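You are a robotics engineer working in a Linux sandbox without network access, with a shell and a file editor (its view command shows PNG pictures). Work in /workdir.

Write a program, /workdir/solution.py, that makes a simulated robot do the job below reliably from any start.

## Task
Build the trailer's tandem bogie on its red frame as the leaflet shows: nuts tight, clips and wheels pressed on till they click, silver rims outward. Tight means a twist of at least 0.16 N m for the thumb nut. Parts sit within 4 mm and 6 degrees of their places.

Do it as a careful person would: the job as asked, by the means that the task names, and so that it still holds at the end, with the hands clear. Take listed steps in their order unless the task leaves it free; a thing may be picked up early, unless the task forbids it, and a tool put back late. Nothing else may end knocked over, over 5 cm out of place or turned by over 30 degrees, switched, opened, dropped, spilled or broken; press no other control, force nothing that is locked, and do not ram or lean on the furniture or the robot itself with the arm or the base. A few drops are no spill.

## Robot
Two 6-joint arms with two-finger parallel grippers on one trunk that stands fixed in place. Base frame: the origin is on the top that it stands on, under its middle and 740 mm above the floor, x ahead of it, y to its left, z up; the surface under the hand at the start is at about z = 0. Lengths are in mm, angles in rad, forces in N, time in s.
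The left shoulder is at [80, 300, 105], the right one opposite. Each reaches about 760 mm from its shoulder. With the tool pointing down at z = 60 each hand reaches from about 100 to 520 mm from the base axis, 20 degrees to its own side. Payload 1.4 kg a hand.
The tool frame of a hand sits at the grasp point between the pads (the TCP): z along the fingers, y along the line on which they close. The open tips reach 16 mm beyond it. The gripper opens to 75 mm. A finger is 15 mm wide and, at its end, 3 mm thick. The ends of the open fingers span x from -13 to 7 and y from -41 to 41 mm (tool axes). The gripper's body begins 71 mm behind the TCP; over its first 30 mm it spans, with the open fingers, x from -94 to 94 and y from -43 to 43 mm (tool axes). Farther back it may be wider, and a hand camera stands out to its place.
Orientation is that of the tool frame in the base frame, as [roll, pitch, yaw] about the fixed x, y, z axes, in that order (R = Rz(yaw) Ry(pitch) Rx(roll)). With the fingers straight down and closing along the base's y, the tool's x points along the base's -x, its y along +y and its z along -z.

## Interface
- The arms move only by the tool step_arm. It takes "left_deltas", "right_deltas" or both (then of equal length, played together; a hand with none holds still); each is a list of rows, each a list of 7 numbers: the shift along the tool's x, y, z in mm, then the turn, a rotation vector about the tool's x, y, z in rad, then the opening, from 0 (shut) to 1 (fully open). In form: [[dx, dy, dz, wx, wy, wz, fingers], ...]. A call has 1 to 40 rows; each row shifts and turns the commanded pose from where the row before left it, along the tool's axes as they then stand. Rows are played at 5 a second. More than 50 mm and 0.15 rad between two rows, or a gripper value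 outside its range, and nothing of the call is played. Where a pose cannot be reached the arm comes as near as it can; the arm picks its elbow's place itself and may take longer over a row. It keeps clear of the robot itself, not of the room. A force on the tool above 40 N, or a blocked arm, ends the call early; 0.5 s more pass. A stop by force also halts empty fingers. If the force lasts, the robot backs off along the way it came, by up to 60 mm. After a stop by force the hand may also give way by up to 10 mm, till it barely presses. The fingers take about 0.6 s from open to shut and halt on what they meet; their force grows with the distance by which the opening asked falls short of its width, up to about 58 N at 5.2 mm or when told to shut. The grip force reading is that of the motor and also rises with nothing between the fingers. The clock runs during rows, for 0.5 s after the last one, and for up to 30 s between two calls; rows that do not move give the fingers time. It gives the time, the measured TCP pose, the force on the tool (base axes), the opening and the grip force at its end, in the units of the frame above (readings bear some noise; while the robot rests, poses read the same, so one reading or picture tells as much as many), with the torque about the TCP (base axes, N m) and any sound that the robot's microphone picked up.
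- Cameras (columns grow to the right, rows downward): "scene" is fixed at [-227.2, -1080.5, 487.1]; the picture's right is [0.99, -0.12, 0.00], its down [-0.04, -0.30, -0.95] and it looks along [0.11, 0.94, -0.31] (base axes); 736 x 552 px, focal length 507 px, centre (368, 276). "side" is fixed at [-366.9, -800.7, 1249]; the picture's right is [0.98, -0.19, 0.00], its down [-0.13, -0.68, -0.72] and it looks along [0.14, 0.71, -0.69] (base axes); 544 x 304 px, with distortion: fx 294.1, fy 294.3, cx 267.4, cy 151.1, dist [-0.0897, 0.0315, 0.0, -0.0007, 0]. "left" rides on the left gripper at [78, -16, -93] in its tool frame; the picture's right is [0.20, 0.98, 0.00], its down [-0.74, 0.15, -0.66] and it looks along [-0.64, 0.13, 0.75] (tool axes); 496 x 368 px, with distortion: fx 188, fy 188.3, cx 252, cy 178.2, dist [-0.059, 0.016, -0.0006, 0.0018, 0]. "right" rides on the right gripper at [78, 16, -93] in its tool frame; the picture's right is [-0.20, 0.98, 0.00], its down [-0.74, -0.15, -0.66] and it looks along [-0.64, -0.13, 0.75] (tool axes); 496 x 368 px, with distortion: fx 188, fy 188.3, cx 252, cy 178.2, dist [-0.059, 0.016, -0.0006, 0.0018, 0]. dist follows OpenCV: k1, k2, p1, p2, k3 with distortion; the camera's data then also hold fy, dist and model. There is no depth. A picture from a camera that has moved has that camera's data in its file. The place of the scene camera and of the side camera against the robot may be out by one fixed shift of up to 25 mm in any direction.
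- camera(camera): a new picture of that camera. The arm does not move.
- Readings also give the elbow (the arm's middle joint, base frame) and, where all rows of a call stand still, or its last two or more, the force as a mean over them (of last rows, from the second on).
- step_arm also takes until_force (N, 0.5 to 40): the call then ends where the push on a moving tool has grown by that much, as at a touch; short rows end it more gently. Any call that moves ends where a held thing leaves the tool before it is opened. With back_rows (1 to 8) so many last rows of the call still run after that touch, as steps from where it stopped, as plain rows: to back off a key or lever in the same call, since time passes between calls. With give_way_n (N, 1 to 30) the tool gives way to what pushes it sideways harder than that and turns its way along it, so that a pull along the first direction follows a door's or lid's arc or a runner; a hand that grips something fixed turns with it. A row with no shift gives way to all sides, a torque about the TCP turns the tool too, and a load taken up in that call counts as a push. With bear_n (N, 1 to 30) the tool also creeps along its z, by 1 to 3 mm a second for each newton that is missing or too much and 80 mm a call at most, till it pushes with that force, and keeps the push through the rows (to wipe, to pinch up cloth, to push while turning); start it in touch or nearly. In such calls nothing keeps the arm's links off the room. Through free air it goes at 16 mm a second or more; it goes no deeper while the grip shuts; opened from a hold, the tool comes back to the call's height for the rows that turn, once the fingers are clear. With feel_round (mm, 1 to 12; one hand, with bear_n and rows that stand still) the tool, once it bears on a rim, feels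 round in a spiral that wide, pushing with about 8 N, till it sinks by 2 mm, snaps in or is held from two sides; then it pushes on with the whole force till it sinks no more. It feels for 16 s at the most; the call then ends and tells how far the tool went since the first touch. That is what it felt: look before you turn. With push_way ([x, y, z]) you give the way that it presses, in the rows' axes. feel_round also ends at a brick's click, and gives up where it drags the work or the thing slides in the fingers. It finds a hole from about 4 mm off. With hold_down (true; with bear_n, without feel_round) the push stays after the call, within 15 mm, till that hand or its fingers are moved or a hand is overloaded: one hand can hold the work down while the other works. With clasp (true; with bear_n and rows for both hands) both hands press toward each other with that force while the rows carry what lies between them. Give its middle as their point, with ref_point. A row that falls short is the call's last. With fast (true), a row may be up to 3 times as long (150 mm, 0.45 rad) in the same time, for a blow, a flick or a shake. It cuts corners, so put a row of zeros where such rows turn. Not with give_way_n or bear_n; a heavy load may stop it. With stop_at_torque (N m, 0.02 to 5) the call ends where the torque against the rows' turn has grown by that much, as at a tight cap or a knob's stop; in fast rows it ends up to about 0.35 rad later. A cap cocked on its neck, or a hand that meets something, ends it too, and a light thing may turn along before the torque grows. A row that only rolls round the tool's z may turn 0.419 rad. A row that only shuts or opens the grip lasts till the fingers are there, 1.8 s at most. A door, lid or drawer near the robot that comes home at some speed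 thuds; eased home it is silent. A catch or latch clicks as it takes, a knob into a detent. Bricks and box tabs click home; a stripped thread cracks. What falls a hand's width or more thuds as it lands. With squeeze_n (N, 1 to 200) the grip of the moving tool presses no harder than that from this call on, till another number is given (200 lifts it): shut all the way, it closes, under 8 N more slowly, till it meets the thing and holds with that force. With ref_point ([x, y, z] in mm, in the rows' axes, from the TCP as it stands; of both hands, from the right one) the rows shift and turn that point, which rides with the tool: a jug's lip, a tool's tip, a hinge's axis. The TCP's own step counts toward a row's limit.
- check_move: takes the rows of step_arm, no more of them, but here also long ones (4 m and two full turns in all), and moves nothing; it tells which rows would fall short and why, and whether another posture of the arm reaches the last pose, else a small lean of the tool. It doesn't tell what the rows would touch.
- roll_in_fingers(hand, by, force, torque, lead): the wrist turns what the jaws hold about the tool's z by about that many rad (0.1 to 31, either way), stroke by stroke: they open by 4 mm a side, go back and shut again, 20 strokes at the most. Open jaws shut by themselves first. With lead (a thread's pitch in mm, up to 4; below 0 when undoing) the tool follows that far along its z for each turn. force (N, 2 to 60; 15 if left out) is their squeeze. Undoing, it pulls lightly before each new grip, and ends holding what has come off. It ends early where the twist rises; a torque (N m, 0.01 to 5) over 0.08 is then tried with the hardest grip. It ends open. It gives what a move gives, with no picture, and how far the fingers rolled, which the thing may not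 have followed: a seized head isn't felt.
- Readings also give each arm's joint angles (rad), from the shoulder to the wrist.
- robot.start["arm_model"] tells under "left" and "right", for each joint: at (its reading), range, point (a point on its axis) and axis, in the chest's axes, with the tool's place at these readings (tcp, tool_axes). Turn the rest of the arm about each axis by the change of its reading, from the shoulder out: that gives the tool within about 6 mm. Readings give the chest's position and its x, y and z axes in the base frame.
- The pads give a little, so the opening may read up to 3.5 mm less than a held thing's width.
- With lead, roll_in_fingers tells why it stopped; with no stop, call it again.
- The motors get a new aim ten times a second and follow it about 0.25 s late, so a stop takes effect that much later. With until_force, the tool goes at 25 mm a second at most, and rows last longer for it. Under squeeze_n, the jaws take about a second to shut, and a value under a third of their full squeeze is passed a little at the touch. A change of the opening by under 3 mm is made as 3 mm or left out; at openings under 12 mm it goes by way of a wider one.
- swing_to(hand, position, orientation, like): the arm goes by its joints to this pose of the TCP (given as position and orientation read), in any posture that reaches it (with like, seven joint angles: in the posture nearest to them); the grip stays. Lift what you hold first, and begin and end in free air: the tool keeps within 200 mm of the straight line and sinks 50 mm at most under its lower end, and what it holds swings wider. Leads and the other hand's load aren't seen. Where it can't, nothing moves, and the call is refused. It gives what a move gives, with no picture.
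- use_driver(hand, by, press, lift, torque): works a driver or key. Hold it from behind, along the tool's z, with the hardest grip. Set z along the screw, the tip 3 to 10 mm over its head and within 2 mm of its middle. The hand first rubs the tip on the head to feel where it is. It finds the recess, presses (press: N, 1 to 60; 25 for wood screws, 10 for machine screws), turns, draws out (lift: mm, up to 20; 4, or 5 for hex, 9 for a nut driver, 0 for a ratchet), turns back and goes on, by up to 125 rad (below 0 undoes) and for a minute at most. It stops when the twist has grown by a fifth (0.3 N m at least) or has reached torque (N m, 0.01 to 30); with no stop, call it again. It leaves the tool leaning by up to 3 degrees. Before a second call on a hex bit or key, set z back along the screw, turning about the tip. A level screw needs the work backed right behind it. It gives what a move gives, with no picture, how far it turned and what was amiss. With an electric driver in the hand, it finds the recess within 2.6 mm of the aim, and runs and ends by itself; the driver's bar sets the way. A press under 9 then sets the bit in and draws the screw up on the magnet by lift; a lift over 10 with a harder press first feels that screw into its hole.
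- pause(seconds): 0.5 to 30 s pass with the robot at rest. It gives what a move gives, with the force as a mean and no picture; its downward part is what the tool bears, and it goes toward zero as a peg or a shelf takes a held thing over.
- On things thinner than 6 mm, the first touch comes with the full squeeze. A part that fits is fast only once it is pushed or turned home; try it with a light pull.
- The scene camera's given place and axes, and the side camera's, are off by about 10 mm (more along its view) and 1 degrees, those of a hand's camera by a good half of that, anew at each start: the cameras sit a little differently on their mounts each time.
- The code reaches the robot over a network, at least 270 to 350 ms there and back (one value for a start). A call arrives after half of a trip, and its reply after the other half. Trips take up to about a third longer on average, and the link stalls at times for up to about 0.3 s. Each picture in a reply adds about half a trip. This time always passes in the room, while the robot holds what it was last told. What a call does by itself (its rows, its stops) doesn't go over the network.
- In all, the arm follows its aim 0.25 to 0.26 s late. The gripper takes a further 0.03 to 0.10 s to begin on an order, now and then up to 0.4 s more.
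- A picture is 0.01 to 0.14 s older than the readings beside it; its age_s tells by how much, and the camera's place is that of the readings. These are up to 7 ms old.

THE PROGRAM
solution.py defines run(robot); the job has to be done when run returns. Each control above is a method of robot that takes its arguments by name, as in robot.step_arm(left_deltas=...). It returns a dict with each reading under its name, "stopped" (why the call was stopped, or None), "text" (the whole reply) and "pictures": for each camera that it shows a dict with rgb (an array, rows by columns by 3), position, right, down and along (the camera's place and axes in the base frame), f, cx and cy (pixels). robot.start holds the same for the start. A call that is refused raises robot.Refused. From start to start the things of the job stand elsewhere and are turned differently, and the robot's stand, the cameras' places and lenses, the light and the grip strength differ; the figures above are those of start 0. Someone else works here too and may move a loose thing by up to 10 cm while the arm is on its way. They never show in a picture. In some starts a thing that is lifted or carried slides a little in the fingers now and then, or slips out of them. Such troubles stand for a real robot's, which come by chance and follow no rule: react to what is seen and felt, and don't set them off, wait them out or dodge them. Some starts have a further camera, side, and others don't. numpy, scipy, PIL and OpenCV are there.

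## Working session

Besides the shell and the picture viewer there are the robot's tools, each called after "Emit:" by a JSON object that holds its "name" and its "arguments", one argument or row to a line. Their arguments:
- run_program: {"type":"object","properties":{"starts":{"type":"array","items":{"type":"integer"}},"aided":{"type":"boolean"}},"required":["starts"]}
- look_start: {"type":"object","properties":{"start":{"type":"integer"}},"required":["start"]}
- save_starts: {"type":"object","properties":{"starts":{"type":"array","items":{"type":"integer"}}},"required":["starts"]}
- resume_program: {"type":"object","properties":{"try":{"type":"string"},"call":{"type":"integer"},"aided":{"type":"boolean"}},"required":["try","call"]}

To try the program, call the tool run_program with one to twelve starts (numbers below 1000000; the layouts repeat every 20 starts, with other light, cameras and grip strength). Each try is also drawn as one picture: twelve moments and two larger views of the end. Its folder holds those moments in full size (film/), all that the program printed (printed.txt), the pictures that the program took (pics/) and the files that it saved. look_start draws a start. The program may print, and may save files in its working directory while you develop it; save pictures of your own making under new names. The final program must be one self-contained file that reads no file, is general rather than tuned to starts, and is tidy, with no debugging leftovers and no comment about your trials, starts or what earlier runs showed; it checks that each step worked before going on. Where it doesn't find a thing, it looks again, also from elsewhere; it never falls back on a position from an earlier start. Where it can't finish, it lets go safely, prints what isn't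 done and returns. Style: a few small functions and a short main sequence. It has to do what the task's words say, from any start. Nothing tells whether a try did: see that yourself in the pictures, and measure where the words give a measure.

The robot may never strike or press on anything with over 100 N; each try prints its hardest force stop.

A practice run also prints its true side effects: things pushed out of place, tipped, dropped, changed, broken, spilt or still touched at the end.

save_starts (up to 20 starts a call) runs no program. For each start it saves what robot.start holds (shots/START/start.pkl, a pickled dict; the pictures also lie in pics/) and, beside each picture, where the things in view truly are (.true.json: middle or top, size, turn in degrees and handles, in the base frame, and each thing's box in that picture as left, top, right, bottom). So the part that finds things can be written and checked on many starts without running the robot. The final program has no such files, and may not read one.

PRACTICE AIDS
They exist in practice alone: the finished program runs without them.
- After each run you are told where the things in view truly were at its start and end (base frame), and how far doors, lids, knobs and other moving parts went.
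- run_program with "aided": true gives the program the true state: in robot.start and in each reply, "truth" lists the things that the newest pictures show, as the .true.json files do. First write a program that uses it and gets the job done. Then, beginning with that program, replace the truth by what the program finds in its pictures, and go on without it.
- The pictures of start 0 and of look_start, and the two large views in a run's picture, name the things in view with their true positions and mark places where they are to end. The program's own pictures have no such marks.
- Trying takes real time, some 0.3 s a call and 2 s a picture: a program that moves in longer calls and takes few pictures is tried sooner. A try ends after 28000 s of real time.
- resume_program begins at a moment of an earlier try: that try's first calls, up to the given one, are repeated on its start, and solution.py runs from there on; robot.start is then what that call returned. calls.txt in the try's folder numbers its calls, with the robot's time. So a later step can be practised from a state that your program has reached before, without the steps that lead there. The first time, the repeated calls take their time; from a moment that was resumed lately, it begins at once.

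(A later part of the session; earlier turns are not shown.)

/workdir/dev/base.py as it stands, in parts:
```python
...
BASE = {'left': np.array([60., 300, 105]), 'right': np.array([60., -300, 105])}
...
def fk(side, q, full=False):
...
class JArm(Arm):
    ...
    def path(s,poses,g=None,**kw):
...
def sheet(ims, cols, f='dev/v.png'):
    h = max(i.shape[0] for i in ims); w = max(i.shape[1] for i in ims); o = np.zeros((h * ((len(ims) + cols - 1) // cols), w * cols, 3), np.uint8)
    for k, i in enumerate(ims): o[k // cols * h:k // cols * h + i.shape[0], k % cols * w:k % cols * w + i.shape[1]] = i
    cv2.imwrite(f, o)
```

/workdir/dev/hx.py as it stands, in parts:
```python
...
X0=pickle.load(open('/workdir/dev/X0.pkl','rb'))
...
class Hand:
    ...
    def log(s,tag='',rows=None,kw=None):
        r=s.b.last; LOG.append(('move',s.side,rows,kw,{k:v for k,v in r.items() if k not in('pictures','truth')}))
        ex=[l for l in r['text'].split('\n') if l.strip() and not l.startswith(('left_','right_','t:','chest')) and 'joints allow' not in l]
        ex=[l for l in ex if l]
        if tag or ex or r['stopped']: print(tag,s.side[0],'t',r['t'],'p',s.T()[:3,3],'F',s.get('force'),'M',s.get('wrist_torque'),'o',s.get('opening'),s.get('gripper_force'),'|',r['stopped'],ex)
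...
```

View /workdir/start0/pics/000_scene.png

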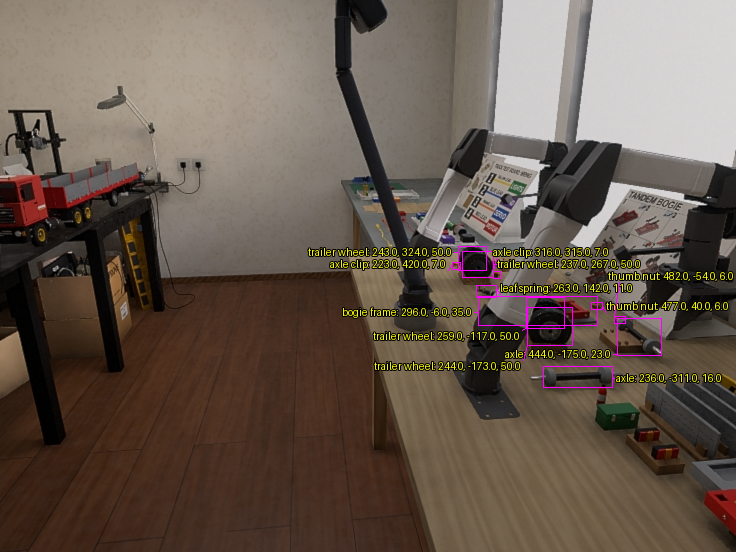

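```bash
cd /workdir; ls runs runs/007_start0 runs/026_start0 shots/0 shots/0/pics; cat solution.py; cat dev/layouts.py; python -c "
import pickle
s=pickle.load(open('shots/0/start.pkl','rb'))
print(s.keys()); print(s['arm_model']); print({k:(v if k!='rgb' else v.shape) for k,v in s['pictures']['left'].items()})
L=pickle.load(open('runs/007_start0/log.pkl','rb'))
for e in L[:8]: print(e[0], [type(x) for x in e])
print(len(L))
"
```

```text
runs:
002_start0
003_start0
004_start0
004_start7
005_start0
006_start0
007_start0
007_start11
007_start14
007_start15
007_start18
007_start2
007_start5
007_start6
007_start8
008_start0
009_start0
010_start0
011_start0
012_start0
013_start0
014_start0
015_start0
016_start0
017_start0
018_start0
019_start0
020_start0
021_start0
022_start0
023_start0
024_start0
025_start0
026_start0

runs/007_start0:
calls.txt
film
film.png
log.pkl
pics
printed.txt
solution.py

runs/026_start0:
calls.txt
film
film.png
log.pkl
pics
printed.txt
solution.py

shots/0:
pics
start.pkl

shots/0/pics:
000_left.json
000_left.png
000_left.true.json
000_right.json
000_right.png
000_right.true.json
000_scene.json
000_scene.png
000_scene.true.json
000_side.json
000_side.png
000_side.true.json
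import sys; sys.path.insert(0,'/workdir/dev')
from hx import *
def run(robot):
    b=Bot(robot); L,R=b.L,b.R
    S=down(apply(FT0,(-55.5,-52.4+13.2,50+16)),1,0)
    L.goto(up(S,70),.9); L.creep(S,6); L.settle(S,.6); L.look('at')
    for f in (15,24,30,36,42,48,54,200):
        L.grip(0,squeeze_n=f); L.look('pinch')
        print([(t['name'][-5:],t['centre'],t['tilt']) for t in b.seen if np.linalg.norm(np.array(t['centre'])-[243,30,57])<45])
        if 'pop' in b.last['text']: break
    L.grip(.9); L.line(up(S,60)); L.look('after')
    save()
import json,glob,cv2,numpy as np,pickle
ims=[]
for s in range(20):
    th={}
    for f in glob.glob(f'shots/{s}/pics/*.true.json'):
        for t in json.load(open(f))['things']:
            th[(t['name'],tuple(t['centre']))]=t
    im=np.full((330,480,3),255,np.uint8)
    P=lambda x,y:(int(240-y/3),int(300-x/3))
    col={'bogie frame':(0,0,255),'leaf spring':(0,0,0),'clamp washer':(150,150,150),'axle':(255,0,0),'thumb nut':(0,200,200),'trailer wheel':(0,128,0),'axle clip':(0,128,255)}
    cnt={}
    for (n,c),t in th.items():
        cnt[n]=cnt.get(n,0)+1
        a=np.radians(t['yaw']);sx,sy=t['size'][:2]
        if n=='trailer wheel': sx,sy=(26,86) if t['tilt']>45 else (86,86)
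        pts=[P(c[0]+np.cos(a)*u*sx/2-np.sin(a)*v*sy/2,c[1]+np.sin(a)*u*sx/2+np.cos(a)*v*sy/2) for u,v in[(1,1),(1,-1),(-1,-1),(-1,1)]]
        cv2.polylines(im,[np.array(pts)],True,col.get(n,(255,0,255)),2)
    for y in(300,-300): cv2.circle(im,P(60,y),8,(0,0,0),1)
    for x in range(0,800,200): cv2.line(im,P(x,700),P(x,-700),(220,220,220),1)
    cv2.putText(im,str(s),(5,20),0,.7,(0,0,0),2)
    cv2.rectangle(im,(0,0),(479,329),(0,0,0),1)
    ims.append(im)
    d=pickle.load(open(f'shots/{s}/start.pkl','rb'))
    fr=[t for t in th.values() if t['name']=='bogie frame']
    print(s,[cnt.get(k,0) for k in col],[(f["centre"],f["yaw"]) for f in fr]) if s>17 else 0
cv2.imwrite('dev/lay.png',np.vstack([np.hstack(ims[i*4:i*4+4]) for i in range(5)]))
dict_keys(['stopped', 'text', 't', 'left_position', 'left_orientation', 'left_force', 'left_wrist_torque', 'left_opening', 'left_gripper_force', 'left_joint angles', 'left_elbow', 'right_position', 'right_orientation', 'right_force', 'right_wrist_torque', 'right_opening', 'right_gripper_force', 'right_joint angles', 'right_elbow', 'chest position', 'chest axes', 'pictures', 'arm_model'])
{'left': {'at': [0.0075, 0.43476, 0.0, 1.28648, 1.42855, 1.56329, 0.00908], 'range': [[-2.58309, 3.01942], [-1.53589, 2.05949], [0.0, 0.0], [0.03491, 3.05433], [-1.53589, 1.53589], [0.03491, 3.10669], [-2.05949, 2.05949]], 'point': [[60.0, 300.0, -40.9], [80.0, 299.8, 0.0], [80.0, 299.8, 0.0], [191.2, 299.0, 239.5], [442.4, 297.1, 262.1], [481.3, 296.8, 187.8], [441.5, 296.9, 152.8]], 'axis': [[0.0, 0.0, -1.0], [0.0075, 1.0, 0.0], [0.0, 0.0, 0.0], [0.0075, 1.0, 0.0], [0.0075, 1.0, 0.0], [0.9999, -0.0075, -0.0081], [0.0082, 0.0075, 0.9999]], 'slides': [False, False, False, False, False, False, False], 'tcp': [396.5, 295.8, 22.2], 'tool_axes': [[-1.0, -0.0016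, 0.0082], [-0.0016, 1.0, -0.0075], [-0.0082, -0.0075, -0.9999]]}, 'right': {'at': [0.00855, 0.44436, 0.0, 1.28631, 1.42803, 1.56224, -0.00489], 'range': [[-2.58309, 3.01942], [-1.53589, 2.05949], [0.0, 0.0], [0.03491, 3.05433], [-1.53589, 1.53589], [0.03491, 3.10669], [-2.05949, 2.05949]], 'point': [[60.0, -300.0, -40.9], [80.0, -299.8, 0.0], [80.0, -299.8, 0.0], [193.5, -298.8, 238.4], [444.9, -296.7, 258.6], [483.1, -296.4, 183.9], [443.0, -296.4, 149.3]], 'axis': [[0.0, 0.0, 1.0], [-0.0085, 1.0, 0.0], [0.0, 0.0, 0.0], [-0.0085, 1.0, 0.0], [-0.0085, 1.0, 0.0], [-0.9998, -0.0085, 0.0172], [-0.0173, 0.0085, -0.9998]], 'slides': [False, False, False, False, False, False, False], 'tcp': [396.8, -295.9, 19.1], 'tool_axes': [[-0.9998, -0.0133, 0.0172], [-0.0132, 0.9999, 0.0087], [-0.0173, 0.0085, -0.9998]]}}
{'position': array([320.1, 280.1, 221.1]), 'right': array([-0.2068,  0.9783, -0.0068]), 'down': array([0.743 , 0.1615, 0.6495]), 'along': array([ 0.6365,  0.1293, -0.7603]), 'f': 188.0, 'cx': 252.0, 'cy': 178.2, 'fy': 188.3, 'dist': array([-0.059 ,  0.016 , -0.0006,  0.0018,  0.    ]), 'model': 'radial', 'age_s': 0.04, 'rgb': (368, 496, 3)}
pic [<class 'str'>, <class 'str'>, <class 'str'>, <class 'dict'>, <class 'dict'>]
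pic [<class 'str'>, <class 'str'>, <class 'str'>, <class 'dict'>, <class 'dict'>]
move [<class 'str'>, <class 'str'>, <class 'numpy.ndarray'>, <class 'numpy.ndarray'>, <class 'dict'>]
move [<class 'str'>, <class 'str'>, <class 'numpy.ndarray'>, <class 'numpy.ndarray'>, <class 'dict'>]
move [<class 'str'>, <class 'str'>, <class 'numpy.ndarray'>, <class 'numpy.ndarray'>, <class 'dict'>]
pic [<class 'str'>, <class 'str'>, <class 'str'>, <class 'dict'>, <class 'dict'>]
move [<class 'str'>, <class 'str'>, <class 'numpy.ndarray'>, <class 'numpy.ndarray'>, <class 'dict'>]
pic [<class 'str'>, <class 'str'>, <class 'str'>, <class 'dict'>, <class 'dict'>]
53
```

```bash
cd /workdir; cat runs/007_start0/solution.py; cat runs/007_start0/printed.txt | head -20; python -c "
import pickle,sys
sys.path.insert(0,'dev')
from base import *
L=pickle.load(open('runs/007_start5/log.pkl','rb'))
P=[e for e in L if e[0]=='pic']
print([(e[1][0],e[2]) for e in P]); print(P[3][3].keys(), P[3][4].keys())
print([e[0] for e in L])
sheet([e[3]['rgb'][::-1,::-1,::-1] for e in P if e[1]=='left'][:12],4)
"
```

```text
import numpy as np, cv2, pickle, os, time
from scipy.spatial.transform import Rotation as Rot
np.set_printoptions(precision=2, suppress=True, linewidth=200)
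def rpy(o): return Rot.from_euler('xyz', o).as_matrix()
def rv(v): return Rot.from_rotvec(v).as_matrix()
def logR(R): return Rot.from_matrix(R).as_rotvec()
DOWN = np.diag([-1., 1, -1])
def Rz(a): return rv([0,0,np.radians(a)])
def Ry(a): return rv([0,np.radians(a),0])
def Rx(a): return rv([np.radians(a),0,0])
class Arm:
    def __init__(s, robot, side):
        s.r, s.side = robot, side
        s.last = robot.start
        s.p = np.array(s.last[side+'_position']); s.R = rpy(s.last[side+'_orientation']); s.g = s.last[side+'_opening']/75
    def meas(s): return np.array(s.last[s.side+'_position']), rpy(s.last[s.side+'_orientation'])
    def rows(s, p, R, g, mm=40, rad=.14):
        n = int(max(1, np.ceil(np.linalg.norm(p-s.p)/mm), np.ceil(np.linalg.norm(logR(s.R.T@R))/rad)))
        w = logR(s.R.T@R)/n; d = (p-s.p)/n; Rk = s.R; out=[]
        for k in range(n):
            out.append([*(Rk.T@d), *w, g]); Rk = Rk@rv(w)
        return [[float(v) for v in r] for r in out]
    def go(s, p=None, R=None, g=None, mm=40, rad=.14, **kw):
        p = s.p if p is None else np.array(p, float); R = s.R if R is None else R; g = s.g if g is None else g
        rows = s.rows(p, R, g, mm, rad)
        s.last = s.r.step_arm(**{s.side+'_deltas': rows}, **kw)
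        s.p, s.R, s.g = p, R, g
        mp, mR = s.meas()
        print(s.side, 'cmd', p, 'err', mp-p, np.degrees(logR(mR@R.T)), 'F', s.last[s.side+'_force'], 'stop', s.last['stopped'], 't', s.last['t'], list(s.last.get('pictures',{})))
        return s.last
BASE = {'left': np.array([60., 300, 105]), 'right': np.array([60., -300, 105])}
SIGN = {'left': -1, 'right': 1}
LO = np.array([-2.583, -1.536, .035, -1.536, .035, -2.059]); HI = np.array([3.019, 2.059, 3.054, 1.536, 3.107, 2.059])
def rz(a): c,s=np.cos(a),np.sin(a); return np.array([[c,-s,0],[s,c,0],[0,0,1]])
def ry(a): c,s=np.cos(a),np.sin(a); return np.array([[c,0,s],[0,1,0],[-s,0,c]])
def rx(a): c,s=np.cos(a),np.sin(a); return np.array([[1,0,0],[0,c,-s],[0,s,c]])
def fk(side, q, full=False):
    s = SIGN[side]
    R1 = rz(s*q[0]); p2 = BASE[side]+R1@[20,0,0]
    R2 = R1@ry(q[1]); p3 = p2+R2@[0,0,264]
    R3 = R2@ry(q[2]); p4 = p3+R3@[-60,0,245]
    R4 = R3@ry(q[3]); p5 = p4+R4@[0,0,74]
    R5 = R4@rx(s*(q[4]-np.pi/2))
    R6 = R5@rz(s*q[5]); p = p5+R6@[44,0,166.3]
    if full: return p, R6, [BASE[side],p2,p3,p4,p5,p5], [s*R1[:,2],R1[:,1],R1[:,1],R1[:,1],s*R4[:,0],s*R5[:,2]]
    return p, R6
def ik(side, p, R):
    s = SIGN[side]
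    w = p-R@[44,0,166.3]-BASE[side]
    a = np.arctan2(w[1], w[0]); M = rz(-a)@R
    z = M[:,2]
    b = -np.arcsin(np.clip(z[1],-1,1)); t = np.arctan2(z[0], z[2]) % (2*np.pi)
    N = (ry(t)@rx(b)).T@M; c = np.arctan2(N[1,0], N[0,0])
    r, h = np.hypot(w[0], w[1])-20-74*np.sin(t), w[2]-74*np.cos(t)
    d = np.hypot(r,h); l1, l2 = 264, np.hypot(60,245)
    k = (d*d-l1*l1-l2*l2)/(2*l1*l2)
    if abs(k) > 1: return None
    e = np.arccos(k); q2 = np.arctan2(r,h)-np.arctan2(l2*np.sin(e), l1+l2*np.cos(e)); q3 = e+np.arctan2(60,245)
    return np.array([s*a, q2, q3, t-q2-q3, np.pi/2+s*b, s*c])
def margin(side, p, R):
    q = ik(side, np.array(p,float), R)
    return -9 if q is None else min((q-LO).min(), (HI-q).min())
def cam_axes(pic): return np.array([pic['right'],pic['down'],pic['along']]).T
def cam_K(pic): return np.array([[pic['f'],0,pic['cx']],[0,pic.get('fy',pic['f']),pic['cy']],[0,0,1.]]), np.array(pic.get('dist',np.zeros(5)),float)
def ray(pic, uv):
    K,D=cam_K(pic); n=cv2.undistortPointsIter(np.array(uv,float).reshape(-1,1,2),K,D,None,None,(3,30,1e-8)).reshape(-1,2)
    return np.c_[n,np.ones(len(n))]@cam_axes(pic).T
def onz(pic, uv, z=0):
    d=ray(pic,uv); p=np.array(pic['position']); return p+d*((z-p[2])/d[:,2])[:,None]
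def proj(pic, P):
    K,D=cam_K(pic); c=(np.array(P,float).reshape(-1,3)-pic['position'])@cam_axes(pic)
    return cv2.projectPoints(c,np.zeros(3),np.zeros(3),K,D)[0].reshape(-1,2)
def loadpic(f):
    import json
    d=json.load(open(f.replace('.png','.json'))); d={k:(np.array(v) if isinstance(v,list) else v) for k,v in d.items()}
    d['rgb']=cv2.imread(f)[:,:,::-1].copy(); return d
LOG=[]
CAMP={'left':np.array([78,-16,-93.]),'right':np.array([78,16,-93.])}
CAMR={'left':Rot.from_euler('xyz',[-41.08,0,78.3],degrees=True).as_matrix(),'right':Rot.from_euler('xyz',[-41.08,0,101.7],degrees=True).as_matrix()}
class JArm(Arm):
    def q(s): return np.delete(s.last[s.side+'_joint angles'],2)
    def path(s,poses,g=None,**kw):
        g=s.g if g is None else g; rows=[]
        for p,R in poses:
            rows+=s.rows(p,R,g,45,.14); s.p,s.R=p,R
        s.g=g
        for k in range(0,len(rows),40):
            s.last=s.r.step_arm(**{s.side+'_deltas':rows[k:k+40]},**kw)
            if s.last['stopped'] or any('short' in str(v) for k_,v in s.last.items() if k_=='text'): print('!!',s.last['stopped'],[l for l in s.last['text'].split('\n') if 'short' in l])
        LOG.append(('move',s.side,s.p,s.R,{k:v for k,v in s.last.items() if k not in('pictures','text','truth')}))
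        return s.last
    def jpath(s,q1):
        q0=ik(s.side,s.p,s.R); n=int(np.ceil(np.abs(q1-q0).max()/.09))+1
        return [fk(s.side,q0+(q1-q0)*t) for t in np.linspace(0,1,n+1)[1:]]
    def jgo(s,q1,g=None): return s.path(s.jpath(q1),g)
    def shot(s,tag=''):
        pic=s.r.camera(camera=s.side)['pictures'][s.side]
        LOG.append(('pic',s.side,tag,pic,{k:v for k,v in s.last.items() if k not in('pictures','text','truth')}))
        return pic
def save(): pickle.dump(LOG,open('log.pkl','wb'))
def campix(side,p,R,P):
    c=CAMR[side].T@(R.T@(P-p)-CAMP[side]); return np.array([252+188*c[0]/c[2],178+188*c[1]/c[2]]),c[2]
SURVEY=np.radians([[20,-20,110,80,85,-10],[45,25,65,75,90,-80],[45,-15,115,80,120,-110],[-20,-30,120,65,90,-80],[-35,-5,95,80,90,-85],[-25,5,90,75,80,65],[-40,-15,85,80,45,90],[-45,5,105,80,35,100],[-15,15,90,70,45,90],[25,0,110,55,55,100],[35,20,75,75,80,100]])
PARK=np.radians([-70,-20,112,80,90,0])
class MArm(JArm):
    def sync(s): s.p,s.R=s.meas()
    def jgo(s,q,g=None): s.sync(); return JArm.jgo(s,q,g)
from scipy.spatial import ConvexHull
def pose(R=np.eye(3), p=(0, 0, 0)):
    T = np.eye(4); T[:3, :3] = R; T[:3, 3] = p; return T
def inv(T): return pose(T[:3, :3].T, -T[:3, :3].T @ T[:3, 3])
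def apply(T, P): return np.asarray(P) @ T[:3, :3].T + T[:3, 3]
def twist(x): return pose(rv(x[3:]), x[:3])
def untwist(T): return np.r_[T[:3, 3], logR(T[:3, :3])]
def box(x, y, z): return np.array([[a, b, c] for a in x for b in y for c in z], float)
def drum(r, z, at=(0, 0), n=32):
    a = np.arange(n) * 2 * np.pi / n
    return np.array([[at[0] + k * np.cos(t), at[1] + k * np.sin(t), h] for k, h in zip(np.broadcast_to(r, len(z)), z) for t in a])
class Model:
    def __init__(s, solids, step=2., keep=None):
        s.solids = [np.asarray(p, float) for p, _ in solids]; s.paints = [c for _, c in solids]
        hulls = [ConvexHull(p) for p in s.solids]
        planes = [np.unique(h.equations.round(5), axis=0) for h in hulls]
        n = max(map(len, planes))
        s.planes = np.array([np.resize(p, (n, 4)) for p in planes])
        rows = []; s.src = []
        for k, h in enumerate(hulls):
            for f, (tri, nb) in enumerate(zip(h.simplices, h.neighbors)):
                for j, g in enumerate(nb):
                    n1, n2 = h.equations[f, :3], h.equations[g, :3]
                    if g < f or n1 @ n2 > .9999: continue
                    ia, ib = np.delete(tri, j); a, b = h.points[ia], h.points[ib]
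                    L = np.linalg.norm(b - a); m = max(1, int(round(L / step)))
                    for t in (np.arange(m) + .5) / m:
                        rows.append([*(a + t * (b - a)), *((b - a) / L), *n1, *n2, k, L / m]); s.src.append((k, ia, ib, t))
        rows = np.array(rows); own = rows[:, 12].astype(int)
        depth = (rows[:, :3] @ s.planes[..., :3].transpose(0, 2, 1) + s.planes[:, None, :, 3]).max(2)
        same = np.array(s.paints)[:, None] == np.array(s.paints)[own]
        depth[own, np.arange(len(own))] = 9
        ok = (depth > np.where(same, .02, -.02)).all(0)
        if keep: ok &= keep(rows[:, :3])
        rows = rows[ok]; s.src = [x for x, o in zip(s.src, ok) if o]
        s.P, s.D, s.N1, s.N2, s.own, s.len = rows[:, :3], rows[:, 3:6], rows[:, 6:9], rows[:, 9:12], own[ok], rows[:, 13]
        s.sharp = (s.N1 * s.N2).sum(1) < .9
    def hides(s, eye, P, slack=.15):
        d = eye - P; L = np.linalg.norm(d, axis=1)
        N = s.planes[..., :3].astype(np.float32)
        a = N @ P.T.astype(np.float32) + (s.planes[..., 3:] + slack).astype(np.float32); b = N @ (d / L[:, None]).T.astype(np.float32)
        t = -a / np.where(np.abs(b) < 1e-6, 1e-6, b)
        t0 = np.where(b < -1e-6, t, 0).max(1); t1 = np.where(b >= -1e-6, t, 1e9).min(1)
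        return (np.maximum(t0, 0) < np.minimum(t1, L)).any(0)
    def edges(s, eye):
        e = eye - s.P; e /= np.linalg.norm(e, axis=1)[:, None]
        f1, f2 = (s.N1 * e).sum(1), (s.N2 * e).sum(1)
        rim = (f1 > 0) != (f2 > 0)
        i = np.flatnonzero(rim | (s.sharp & (f1 > .1) & (f2 > .1)))
        i = i[~s.hides(eye, s.P[i])]
        return i, rim[i]
class View:
    def __init__(s, pic, T=None):
        s.T = pose(cam_axes(pic), pic['position']) if T is None else T
        U,_,V=np.linalg.svd(s.T[:3,:3]); s.T[:3,:3]=U@V
        s.rgb = pic['rgb'].astype(np.float32); s.f = np.array([pic['f'], pic.get('fy', pic['f'])]); s.c = np.array([pic['cx'], pic['cy']]) - .5
        s.k = pic.get('dist', np.zeros(5)); s.cover = []
    def pix(s, C):
        n = C[..., :2] / np.maximum(C[..., 2:], 1); x, y = n[..., 0], n[..., 1]; r = np.minimum(x * x + y * y, 4); k = s.k
        w = 1 + r * (k[0] + r * (k[1] + r * k[4]))
        return np.stack([x * w + 2 * k[2] * x * y + k[3] * (r + 2 * x * x), y * w + k[2] * (r + 2 * y * y) + 2 * k[3] * x * y], -1) * s.f + s.c
    def project(s, P): return s.pix(apply(inv(s.T), P))
def sample(img, uv):
    return cv2.remap(img, uv[..., 0].astype(np.float32), uv[..., 1].astype(np.float32), cv2.INTER_CUBIC, borderMode=cv2.BORDER_REPLICATE)
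def visible(model, T, v):
    i, rim = model.edges(apply(inv(T), v.T[:3, 3]))
    M = inv(v.T) @ T; C = apply(M, model.P[i]); uv = v.pix(C)
    ok = (C[:, 2] > 15) & (uv > 3).all(1) & (uv < np.array(v.rgb.shape[1::-1]) - 4).all(1)
    for m, Tm in v.cover:
        A = inv(Tm); ok &= ~m.hides(apply(A, v.T[:3, 3]), apply(A @ T, model.P[i]), -1.5)
    i, rim, C, uv = i[ok], rim[ok], C[ok], uv[ok]
    d = v.pix(C + .1 * model.D[i] @ M[:3, :3].T) - uv; L = np.linalg.norm(d, axis=1) + 1e-9
    n = np.c_[-d[:, 1], d[:, 0]] / L[:, None]
    out = v.pix(C + .1 * (model.N1[i] + model.N2[i]) @ M[:3, :3].T) - uv
    n *= np.where((n * out).sum(1) < 0, -1, 1)[:, None]
    return i, rim, uv, n, L * 10 * model.len[i]
def search(v, uv, n, reach, score=None):
    s = np.arange(-reach - 1.5, reach + 1.6, .5)
    at = uv[:, None] + s[None, :, None] * n[:, None]; t = np.c_[-n[:, 1], n[:, 0]][:, None] * .7
    C = (sample(v.rgb, at) + sample(v.rgb, at + t) + sample(v.rgb, at - t)) / 3
    g = np.linalg.norm(C[:, 3:] - C[:, :-3], axis=2) / 1.5; s = (s[3:] + s[:-3]) / 2
    peak = (g[:, 1:-1] >= g[:, 2:]) & (g[:, 1:-1] > g[:, :-2])
    q = np.sqrt(g[:, 1:-1]) * peak * np.exp(-(s[1:-1] / reach) ** 2)
    if score: q = q * score(uv[:, None] + s[None, 1:-1, None] * n[:, None])
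    j = q.argmax(1) + 1; r = np.arange(len(uv))
    a, b, c = g[r, j - 1], g[r, j], g[r, j + 1]
    return s[j] + .25 * (a - c) / np.minimum(a - 2 * b + c, -1e-6), b * (q.max(1) > 0)
def draw(v, items, sc=3, roi=None):
    im = cv2.resize(v.rgb.astype(np.uint8)[:, :, ::-1], None, fx=sc, fy=sc, interpolation=cv2.INTER_CUBIC); U=[]
    for m, T in items:
        i, rim, uv, n, L = visible(m, T, v); U.append(uv)
        for p, r in zip(uv, rim): cv2.circle(im, tuple(int(round(x)) for x in (p + .5) * sc - .5), 1 if sc>4 else 0, (0, 255, 0) if r else (255, 255, 0), -1)
    if roi is not None:
        c = np.concatenate(U).mean(0) if len(roi) == 2 else roi[2:]
        im = cv2.getRectSubPix(im, (roi[0] * sc, roi[1] * sc), tuple(float(int(x * sc)) for x in c))
    return im[::-1, ::-1]
def sheet(ims, cols, f='dev/v.png'):
    h = max(i.shape[0] for i in ims); w = max(i.shape[1] for i in ims); o = np.zeros((h * ((len(ims) + cols - 1) // cols), w * cols, 3), np.uint8)
    for k, i in enumerate(ims): o[k // cols * h:k // cols * h + i.shape[0], k % cols * w:k % cols * w + i.shape[1]] = i
    cv2.imwrite(f, o)
def run(robot):
    L,R=MArm(robot,'left'),MArm(robot,'right'); L.g=R.g=1
    truth={}
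    for side in BASE: LOG.append(('pic',side,'start',robot.start['pictures'][side],{k:v for k,v in robot.start.items() if k not in('pictures','text','truth')}))
    def note(r):
        for t in r['truth']: truth[t['name'],tuple(t['centre'])]=t
    note(robot.start)
    R.jgo(SURVEY[0]); R.jgo(PARK)
    for A in (L,R):
        for k,q in enumerate(SURVEY):
            A.jgo(q,1 if k<2 else .5 if k==2 else 0)
            r=robot.camera(camera=A.side); note(r)
            LOG.append(('pic',A.side,'survey',r['pictures'][A.side],{k:v for k,v in A.last.items() if k not in('pictures','text','truth')}))
        A.jgo(SURVEY[0]); A.jgo(PARK)
    LOG.append(('truth',list(truth.values()))); save()
[('l', 'start'), ('r', 'start'), ('l', 'survey'), ('l', 'survey'), ('l', 'survey'), ('l', 'survey'), ('l', 'survey'), ('l', 'survey'), ('l', 'survey'), ('l', 'survey'), ('l', 'survey'), ('l', 'survey'), ('l', 'survey'), ('r', 'survey'), ('r', 'survey'), ('r', 'survey'), ('r', 'survey'), ('r', 'survey'), ('r', 'survey'), ('r', 'survey'), ('r', 'survey'), ('r', 'survey'), ('r', 'survey'), ('r', 'survey')]
dict_keys(['position', 'right', 'down', 'along', 'f', 'cx', 'cy', 'fy', 'dist', 'model', 'age_s', 'rgb']) dict_keys(['stopped', 't', 'left_position', 'left_orientation', 'left_force', 'left_wrist_torque', 'left_opening', 'left_gripper_force', 'left_joint angles', 'left_elbow', 'right_position', 'right_orientation', 'right_force', 'right_wrist_torque', 'right_opening', 'right_gripper_force', 'right_joint angles', 'right_elbow', "left joints allow a turn about the tool's z of", 'chest position', 'chest axes'])
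['pic', 'pic', 'move', 'move', 'move', 'pic', 'move', 'pic', 'move', 'pic', 'move', 'pic', 'move', 'pic', 'move', 'pic', 'move', 'pic', 'move', 'pic', 'move', 'pic', 'move', 'pic', 'move', 'pic', 'move', 'move', 'move', 'pic', 'move', 'pic', 'move', 'pic', 'move', 'pic', 'move', 'pic', 'move', 'pic', 'move', 'pic', 'move', 'pic', 'move', 'pic', 'move', 'pic', 'move', 'pic', 'move', 'move', 'truth']
```

View /workdir/dev/v.png

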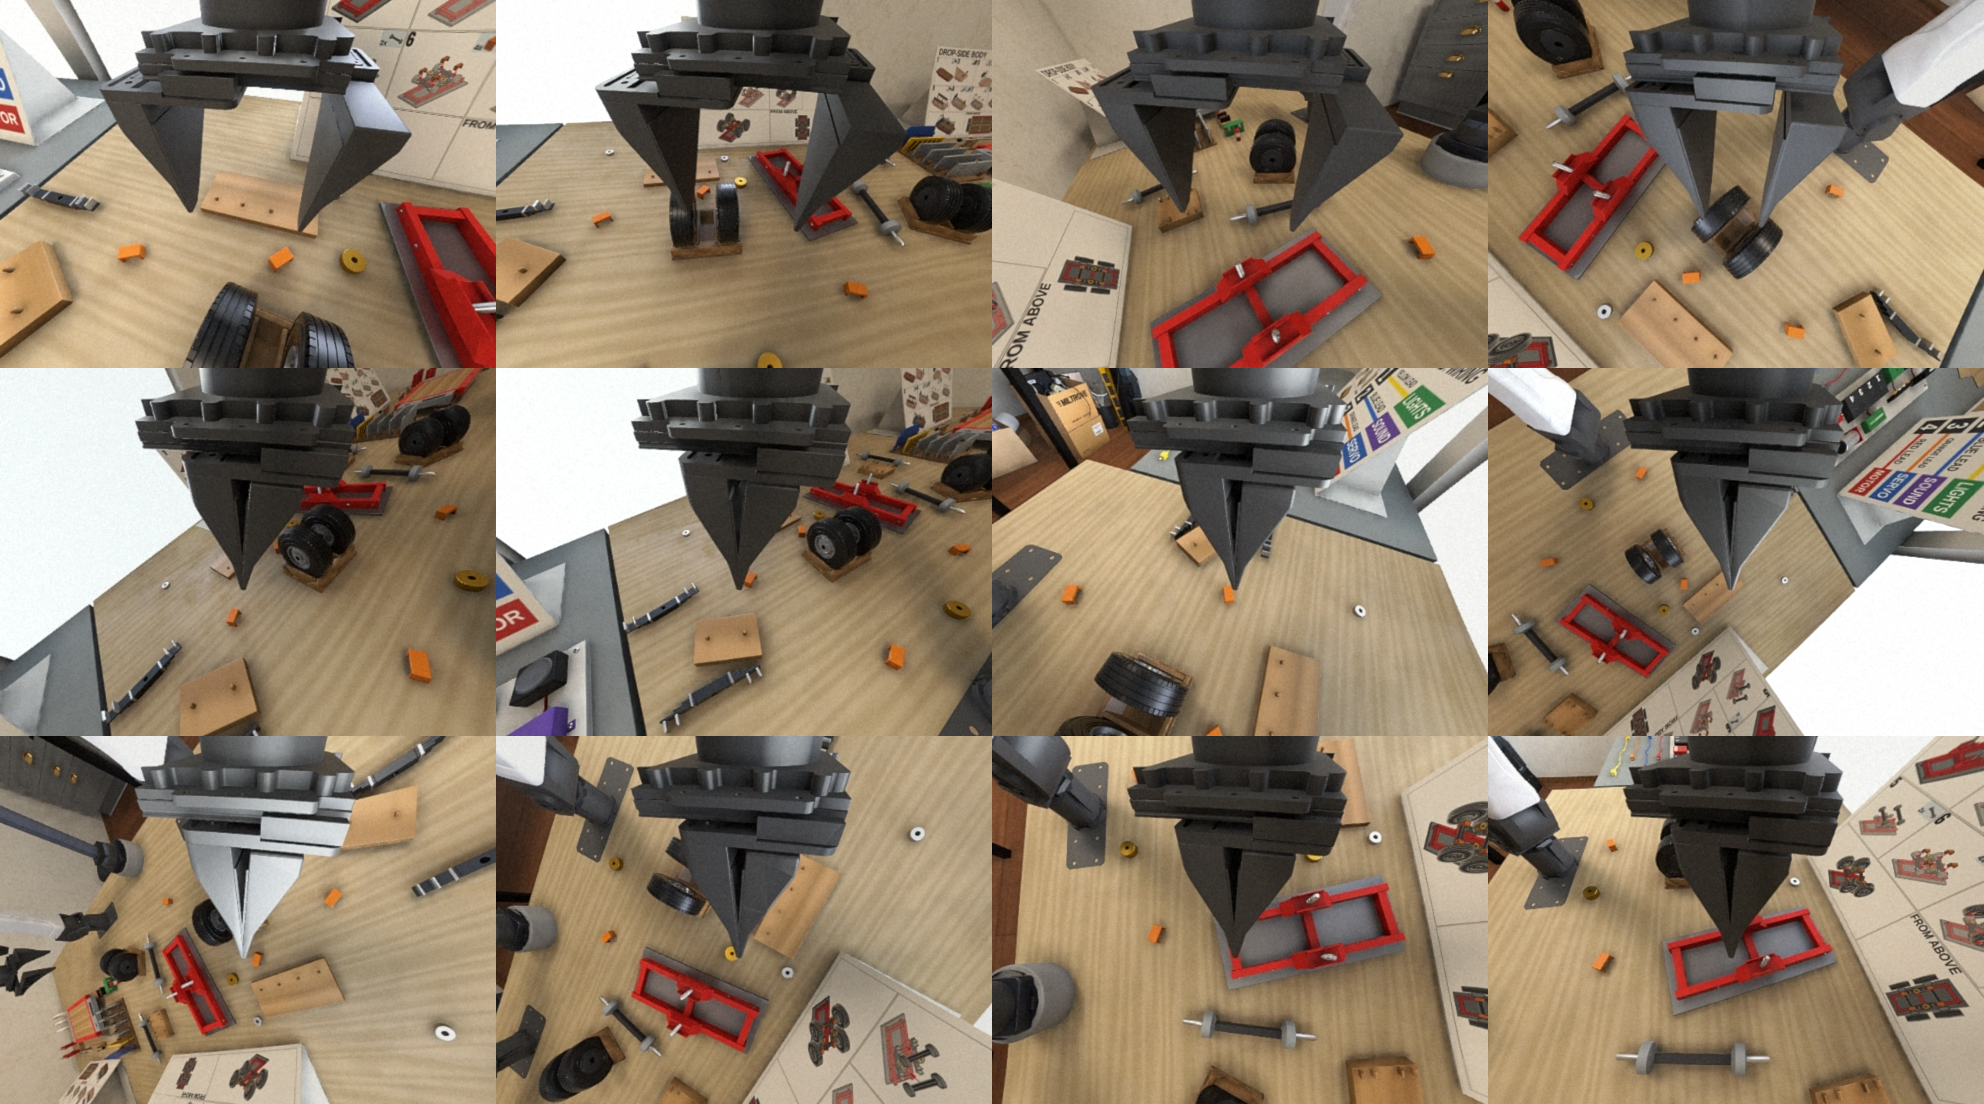

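```bash
cd /workdir
python - <<'E'
import pickle,sys
sys.path.insert(0,'dev')
from base import *
worst=0
for s in range(20):
    d=pickle.load(open(f'shots/{s}/start.pkl','rb'))
    for side in BASE:
        p,R=fk(side,np.delete(d[side+'_joint angles'],2)); worst=max(worst,np.abs(p-d[side+'_position']).max())
    pl=d['pictures']['left']; print(s,d['left_position'],d['right_position'],pl['rgb'].shape,pl['f'],pl['cx'],pl['cy'],pl['dist'][0],d['pictures']['right']['f'])
print(worst, pickle.load(open('dev/fin.pkl','rb')))
print(pickle.load(open('dev/X0.pkl','rb')))
L=pickle.load(open('runs/007_start5/log.pkl','rb'))
for t in L[-1][1][:4]: print(t)
E
for r in 008 009 010 011 012 013 014 015 016 017 018 019 020 021 022 023 024 025 026; do python - <<E
import pickle,os
f='runs/${r}_start0/log.pkl'
if os.path.exists(f):
    L=pickle.load(open(f,'rb')); print('$r',len(L),[e[1][0]+':'+e[2] for e in L if e[0]=='pic'])
E
done
```

```text
0 [396.4, 295.8, 127.2] [396.8, -295.9, 124.0] (368, 496, 3) 188.0 252.0 178.2 -0.059 188.0
1 [396.7, 295.1, 123.3] [392.1, -295.7, 126.5] (368, 496, 3) 188.0 252.0 178.2 -0.059 188.0
2 [397.0, 295.8, 128.3] [397.0, -295.6, 124.8] (368, 496, 3) 188.0 252.0 178.2 -0.059 188.0
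3 [392.5, 295.9, 121.4] [397.8, -295.6, 124.3] (368, 496, 3) 188.0 252.0 178.2 -0.059 188.0
4 [396.8, 295.6, 125.9] [398.7, -295.6, 124.2] (368, 496, 3) 188.0 252.0 178.2 -0.059 188.0
5 [397.8, 294.7, 114.0] [396.7, -295.3, 124.7] (368, 496, 3) 188.0 252.0 178.2 -0.059 188.0
6 [397.2, 295.2, 127.3] [396.5, -295.6, 124.2] (368, 496, 3) 188.0 252.0 178.2 -0.059 188.0
7 [397.7, 295.2, 108.3] [396.4, -295.5, 124.6] (368, 496, 3) 188.0 252.0 178.2 -0.059 188.0
8 [397.2, 295.5, 126.2] [397.0, -295.4, 124.8] (368, 496, 3) 188.0 252.0 178.2 -0.059 188.0
9 [396.5, 295.6, 127.5] [396.9, -295.3, 124.0] (368, 496, 3) 188.0 252.0 178.2 -0.059 188.0
10 [397.1, 295.2, 129.5] [398.8, -295.6, 123.9] (368, 496, 3) 188.0 252.0 178.2 -0.059 188.0
11 [396.9, 295.4, 127.5] [396.4, -296.3, 124.1] (368, 496, 3) 188.0 252.0 178.2 -0.059 188.0
12 [398.0, 298.7, 113.2] [395.0, -295.9, 125.4] (368, 496, 3) 188.0 252.0 178.2 -0.059 188.0
13 [391.7, 295.8, 119.1] [398.7, -295.4, 123.8] (368, 496, 3) 188.0 252.0 178.2 -0.059 188.0
14 [397.1, 295.6, 121.4] [397.4, -295.1, 124.2] (368, 496, 3) 188.0 252.0 178.2 -0.059 188.0
15 [396.6, 296.2, 132.5] [396.8, -295.7, 124.9] (368, 496, 3) 188.0 252.0 178.2 -0.059 188.0
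16 [396.1, 295.8, 121.5] [397.1, -295.8, 124.8] (368, 496, 3) 188.0 252.0 178.2 -0.059 188.0
17 [398.9, 295.5, 120.3] [397.5, -295.8, 127.3] (368, 496, 3) 188.0 252.0 178.2 -0.059 188.0
18 [398.6, 296.0, 114.3] [397.5, -294.9, 124.9] (368, 496, 3) 188.0 252.0 178.2 -0.059 188.0
19 [395.3, 295.9, 121.3] [396.6, -295.4, 124.7] (368, 496, 3) 188.0 252.0 178.2 -0.059 188.0
0.6008114609543753 {'f0': np.float64(7.043543440144159), 'b0': np.float64(-4.385380687818), 'i0': np.float64(-0.0039762673507438935), 'o0': np.float64(2.8039292115592502), 'z1': np.float64(-10.92709094040883), 'f1': np.float64(7.147247390032526), 'b1': np.float64(-28.51049578561188), 'i1': np.float64(0.7925856705283384), 'o1': np.float64(7.493642452273858), 'z2': -56, 'f2': np.float64(6.987671880517772), 'b2': np.float64(-67.9254949564176), 'i2': np.float64(3.7462841989774818), 'o2': np.float64(26.481265773754515), 'arg': 22.4}
{'right': array([ 0.01,  0.01,  0.01, -0.01,  0.03,  0.09,  9.61, -0.34, -1.51,  0.01, -0.  , -0.  , -3.24, -1.8 , -2.06,  0.  , -0.02,  0.  ]), 'left': array([-0.  ,  0.01,  0.01,  0.02, -0.04, -0.02, -3.89, -0.75, -4.45, -0.01, -0.02, -0.01,  8.24,  4.39, -0.27,  0.01, -0.02,  0.  ])}
{'name': 'bogie frame', 'centre': [401.0, 66.0, 35.0], 'size': [110.0, 250.0, 70.0], 'yaw': -82.0, 'tilt': 0, 'foot_top_z': [0.0, 70.0]}
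{'name': 'leaf spring', 'centre': [404.0, 571.0, 11.0], 'size': [14.0, 128.0, 22.0], 'yaw': -178.0, 'tilt': 0, 'foot_top_z': [0.0, 23.0]}
{'name': 'leaf spring', 'centre': [253.0, 555.0, 7.0], 'size': [14.0, 128.0, 22.0], 'yaw': 174.0, 'tilt': 90, 'foot_top_z': [0.0, 14.0]}
{'name': 'axle', 'centre': [508.0, -227.0, 16.0], 'size': [120.0, 32.0, 32.0], 'yaw': -174.0, 'tilt': 0, 'foot_top_z': [0.0, 32.0]}
008 40 ['l:pre', 'l:at', 'l:held', 'l:lifted', 'l:hover', 'l:in', 'l:open', 'l:after']
009 135 ['l:pre spring', 'l:at spring', 'l:hover spring', 'l:in', 'l:after', 'l:pre washer', 'l:at washer', 'l:hover washer', 'l:in', 'l:after', 'l:pre washer', 'l:at washer', 'l:hover washer', 'l:in', 'l:after']
010 86 ['l:pre washer', 'l:at washer', 'l:hover washer', 'l:in', 'l:after', 'l:pre nut', 'l:at nut', 'l:hover nut', 'l:over', 'l:in', 'l:open', 'l:after']
011 22 ['l:', 'l:at', 'l:rolled', 'l:rolled', 'l:rolled', 'l:rolled']
012 56 ['l:', 'l:rolled', 'l:rolled', 'l:rolled', 'l:rolled', 'l:rolled', 'l:rolled', 'l:rolled']
013 42 ['l:rolled']
014 33 ['l:', 'l:', 'l:', 'l:', 'l:', 'l:', 'l:', 'l:', 'l:', 'l:', 'l:', 'l:', 'l:', 'l:', 'l:', 'l:']
015 122 ['r:pre nut', 'r:at nut', 'r:hover nut', 'r:in', 'r:nuts']
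018 65 ['r:hover axle', 'r:in', 'r:after', 'r:pre axle', 'r:at axle', 'r:hover axle', 'r:in', 'r:after']
021 30 ['l:hover', 'l:18', 'l:in', 'l:press', 'l:after']
022 32 ['l:pre wheel', 'l:at wheel', 'l:lifted', 'l:hover']
023 38 ['l:in', 'l:press', 'l:press', 'l:press', 'l:press', 'l:press']
024 29 ['l:open', 'l:up', 'l:geo', 'l:geo', 'l:geo', 'l:geo', 'l:geo', 'l:geo', 'l:geo', 'l:geo']
025 41 ['l:at', 'l:pinch', 'l:pinch', 'l:pinch', 'l:pinch', 'l:pinch', 'l:pinch', 'l:after']
026 42 ['l:at', 'l:pinch', 'l:pinch', 'l:pinch', 'l:pinch', 'l:pinch', 'l:pinch', 'l:pinch', 'l:pinch', 'l:after']
```

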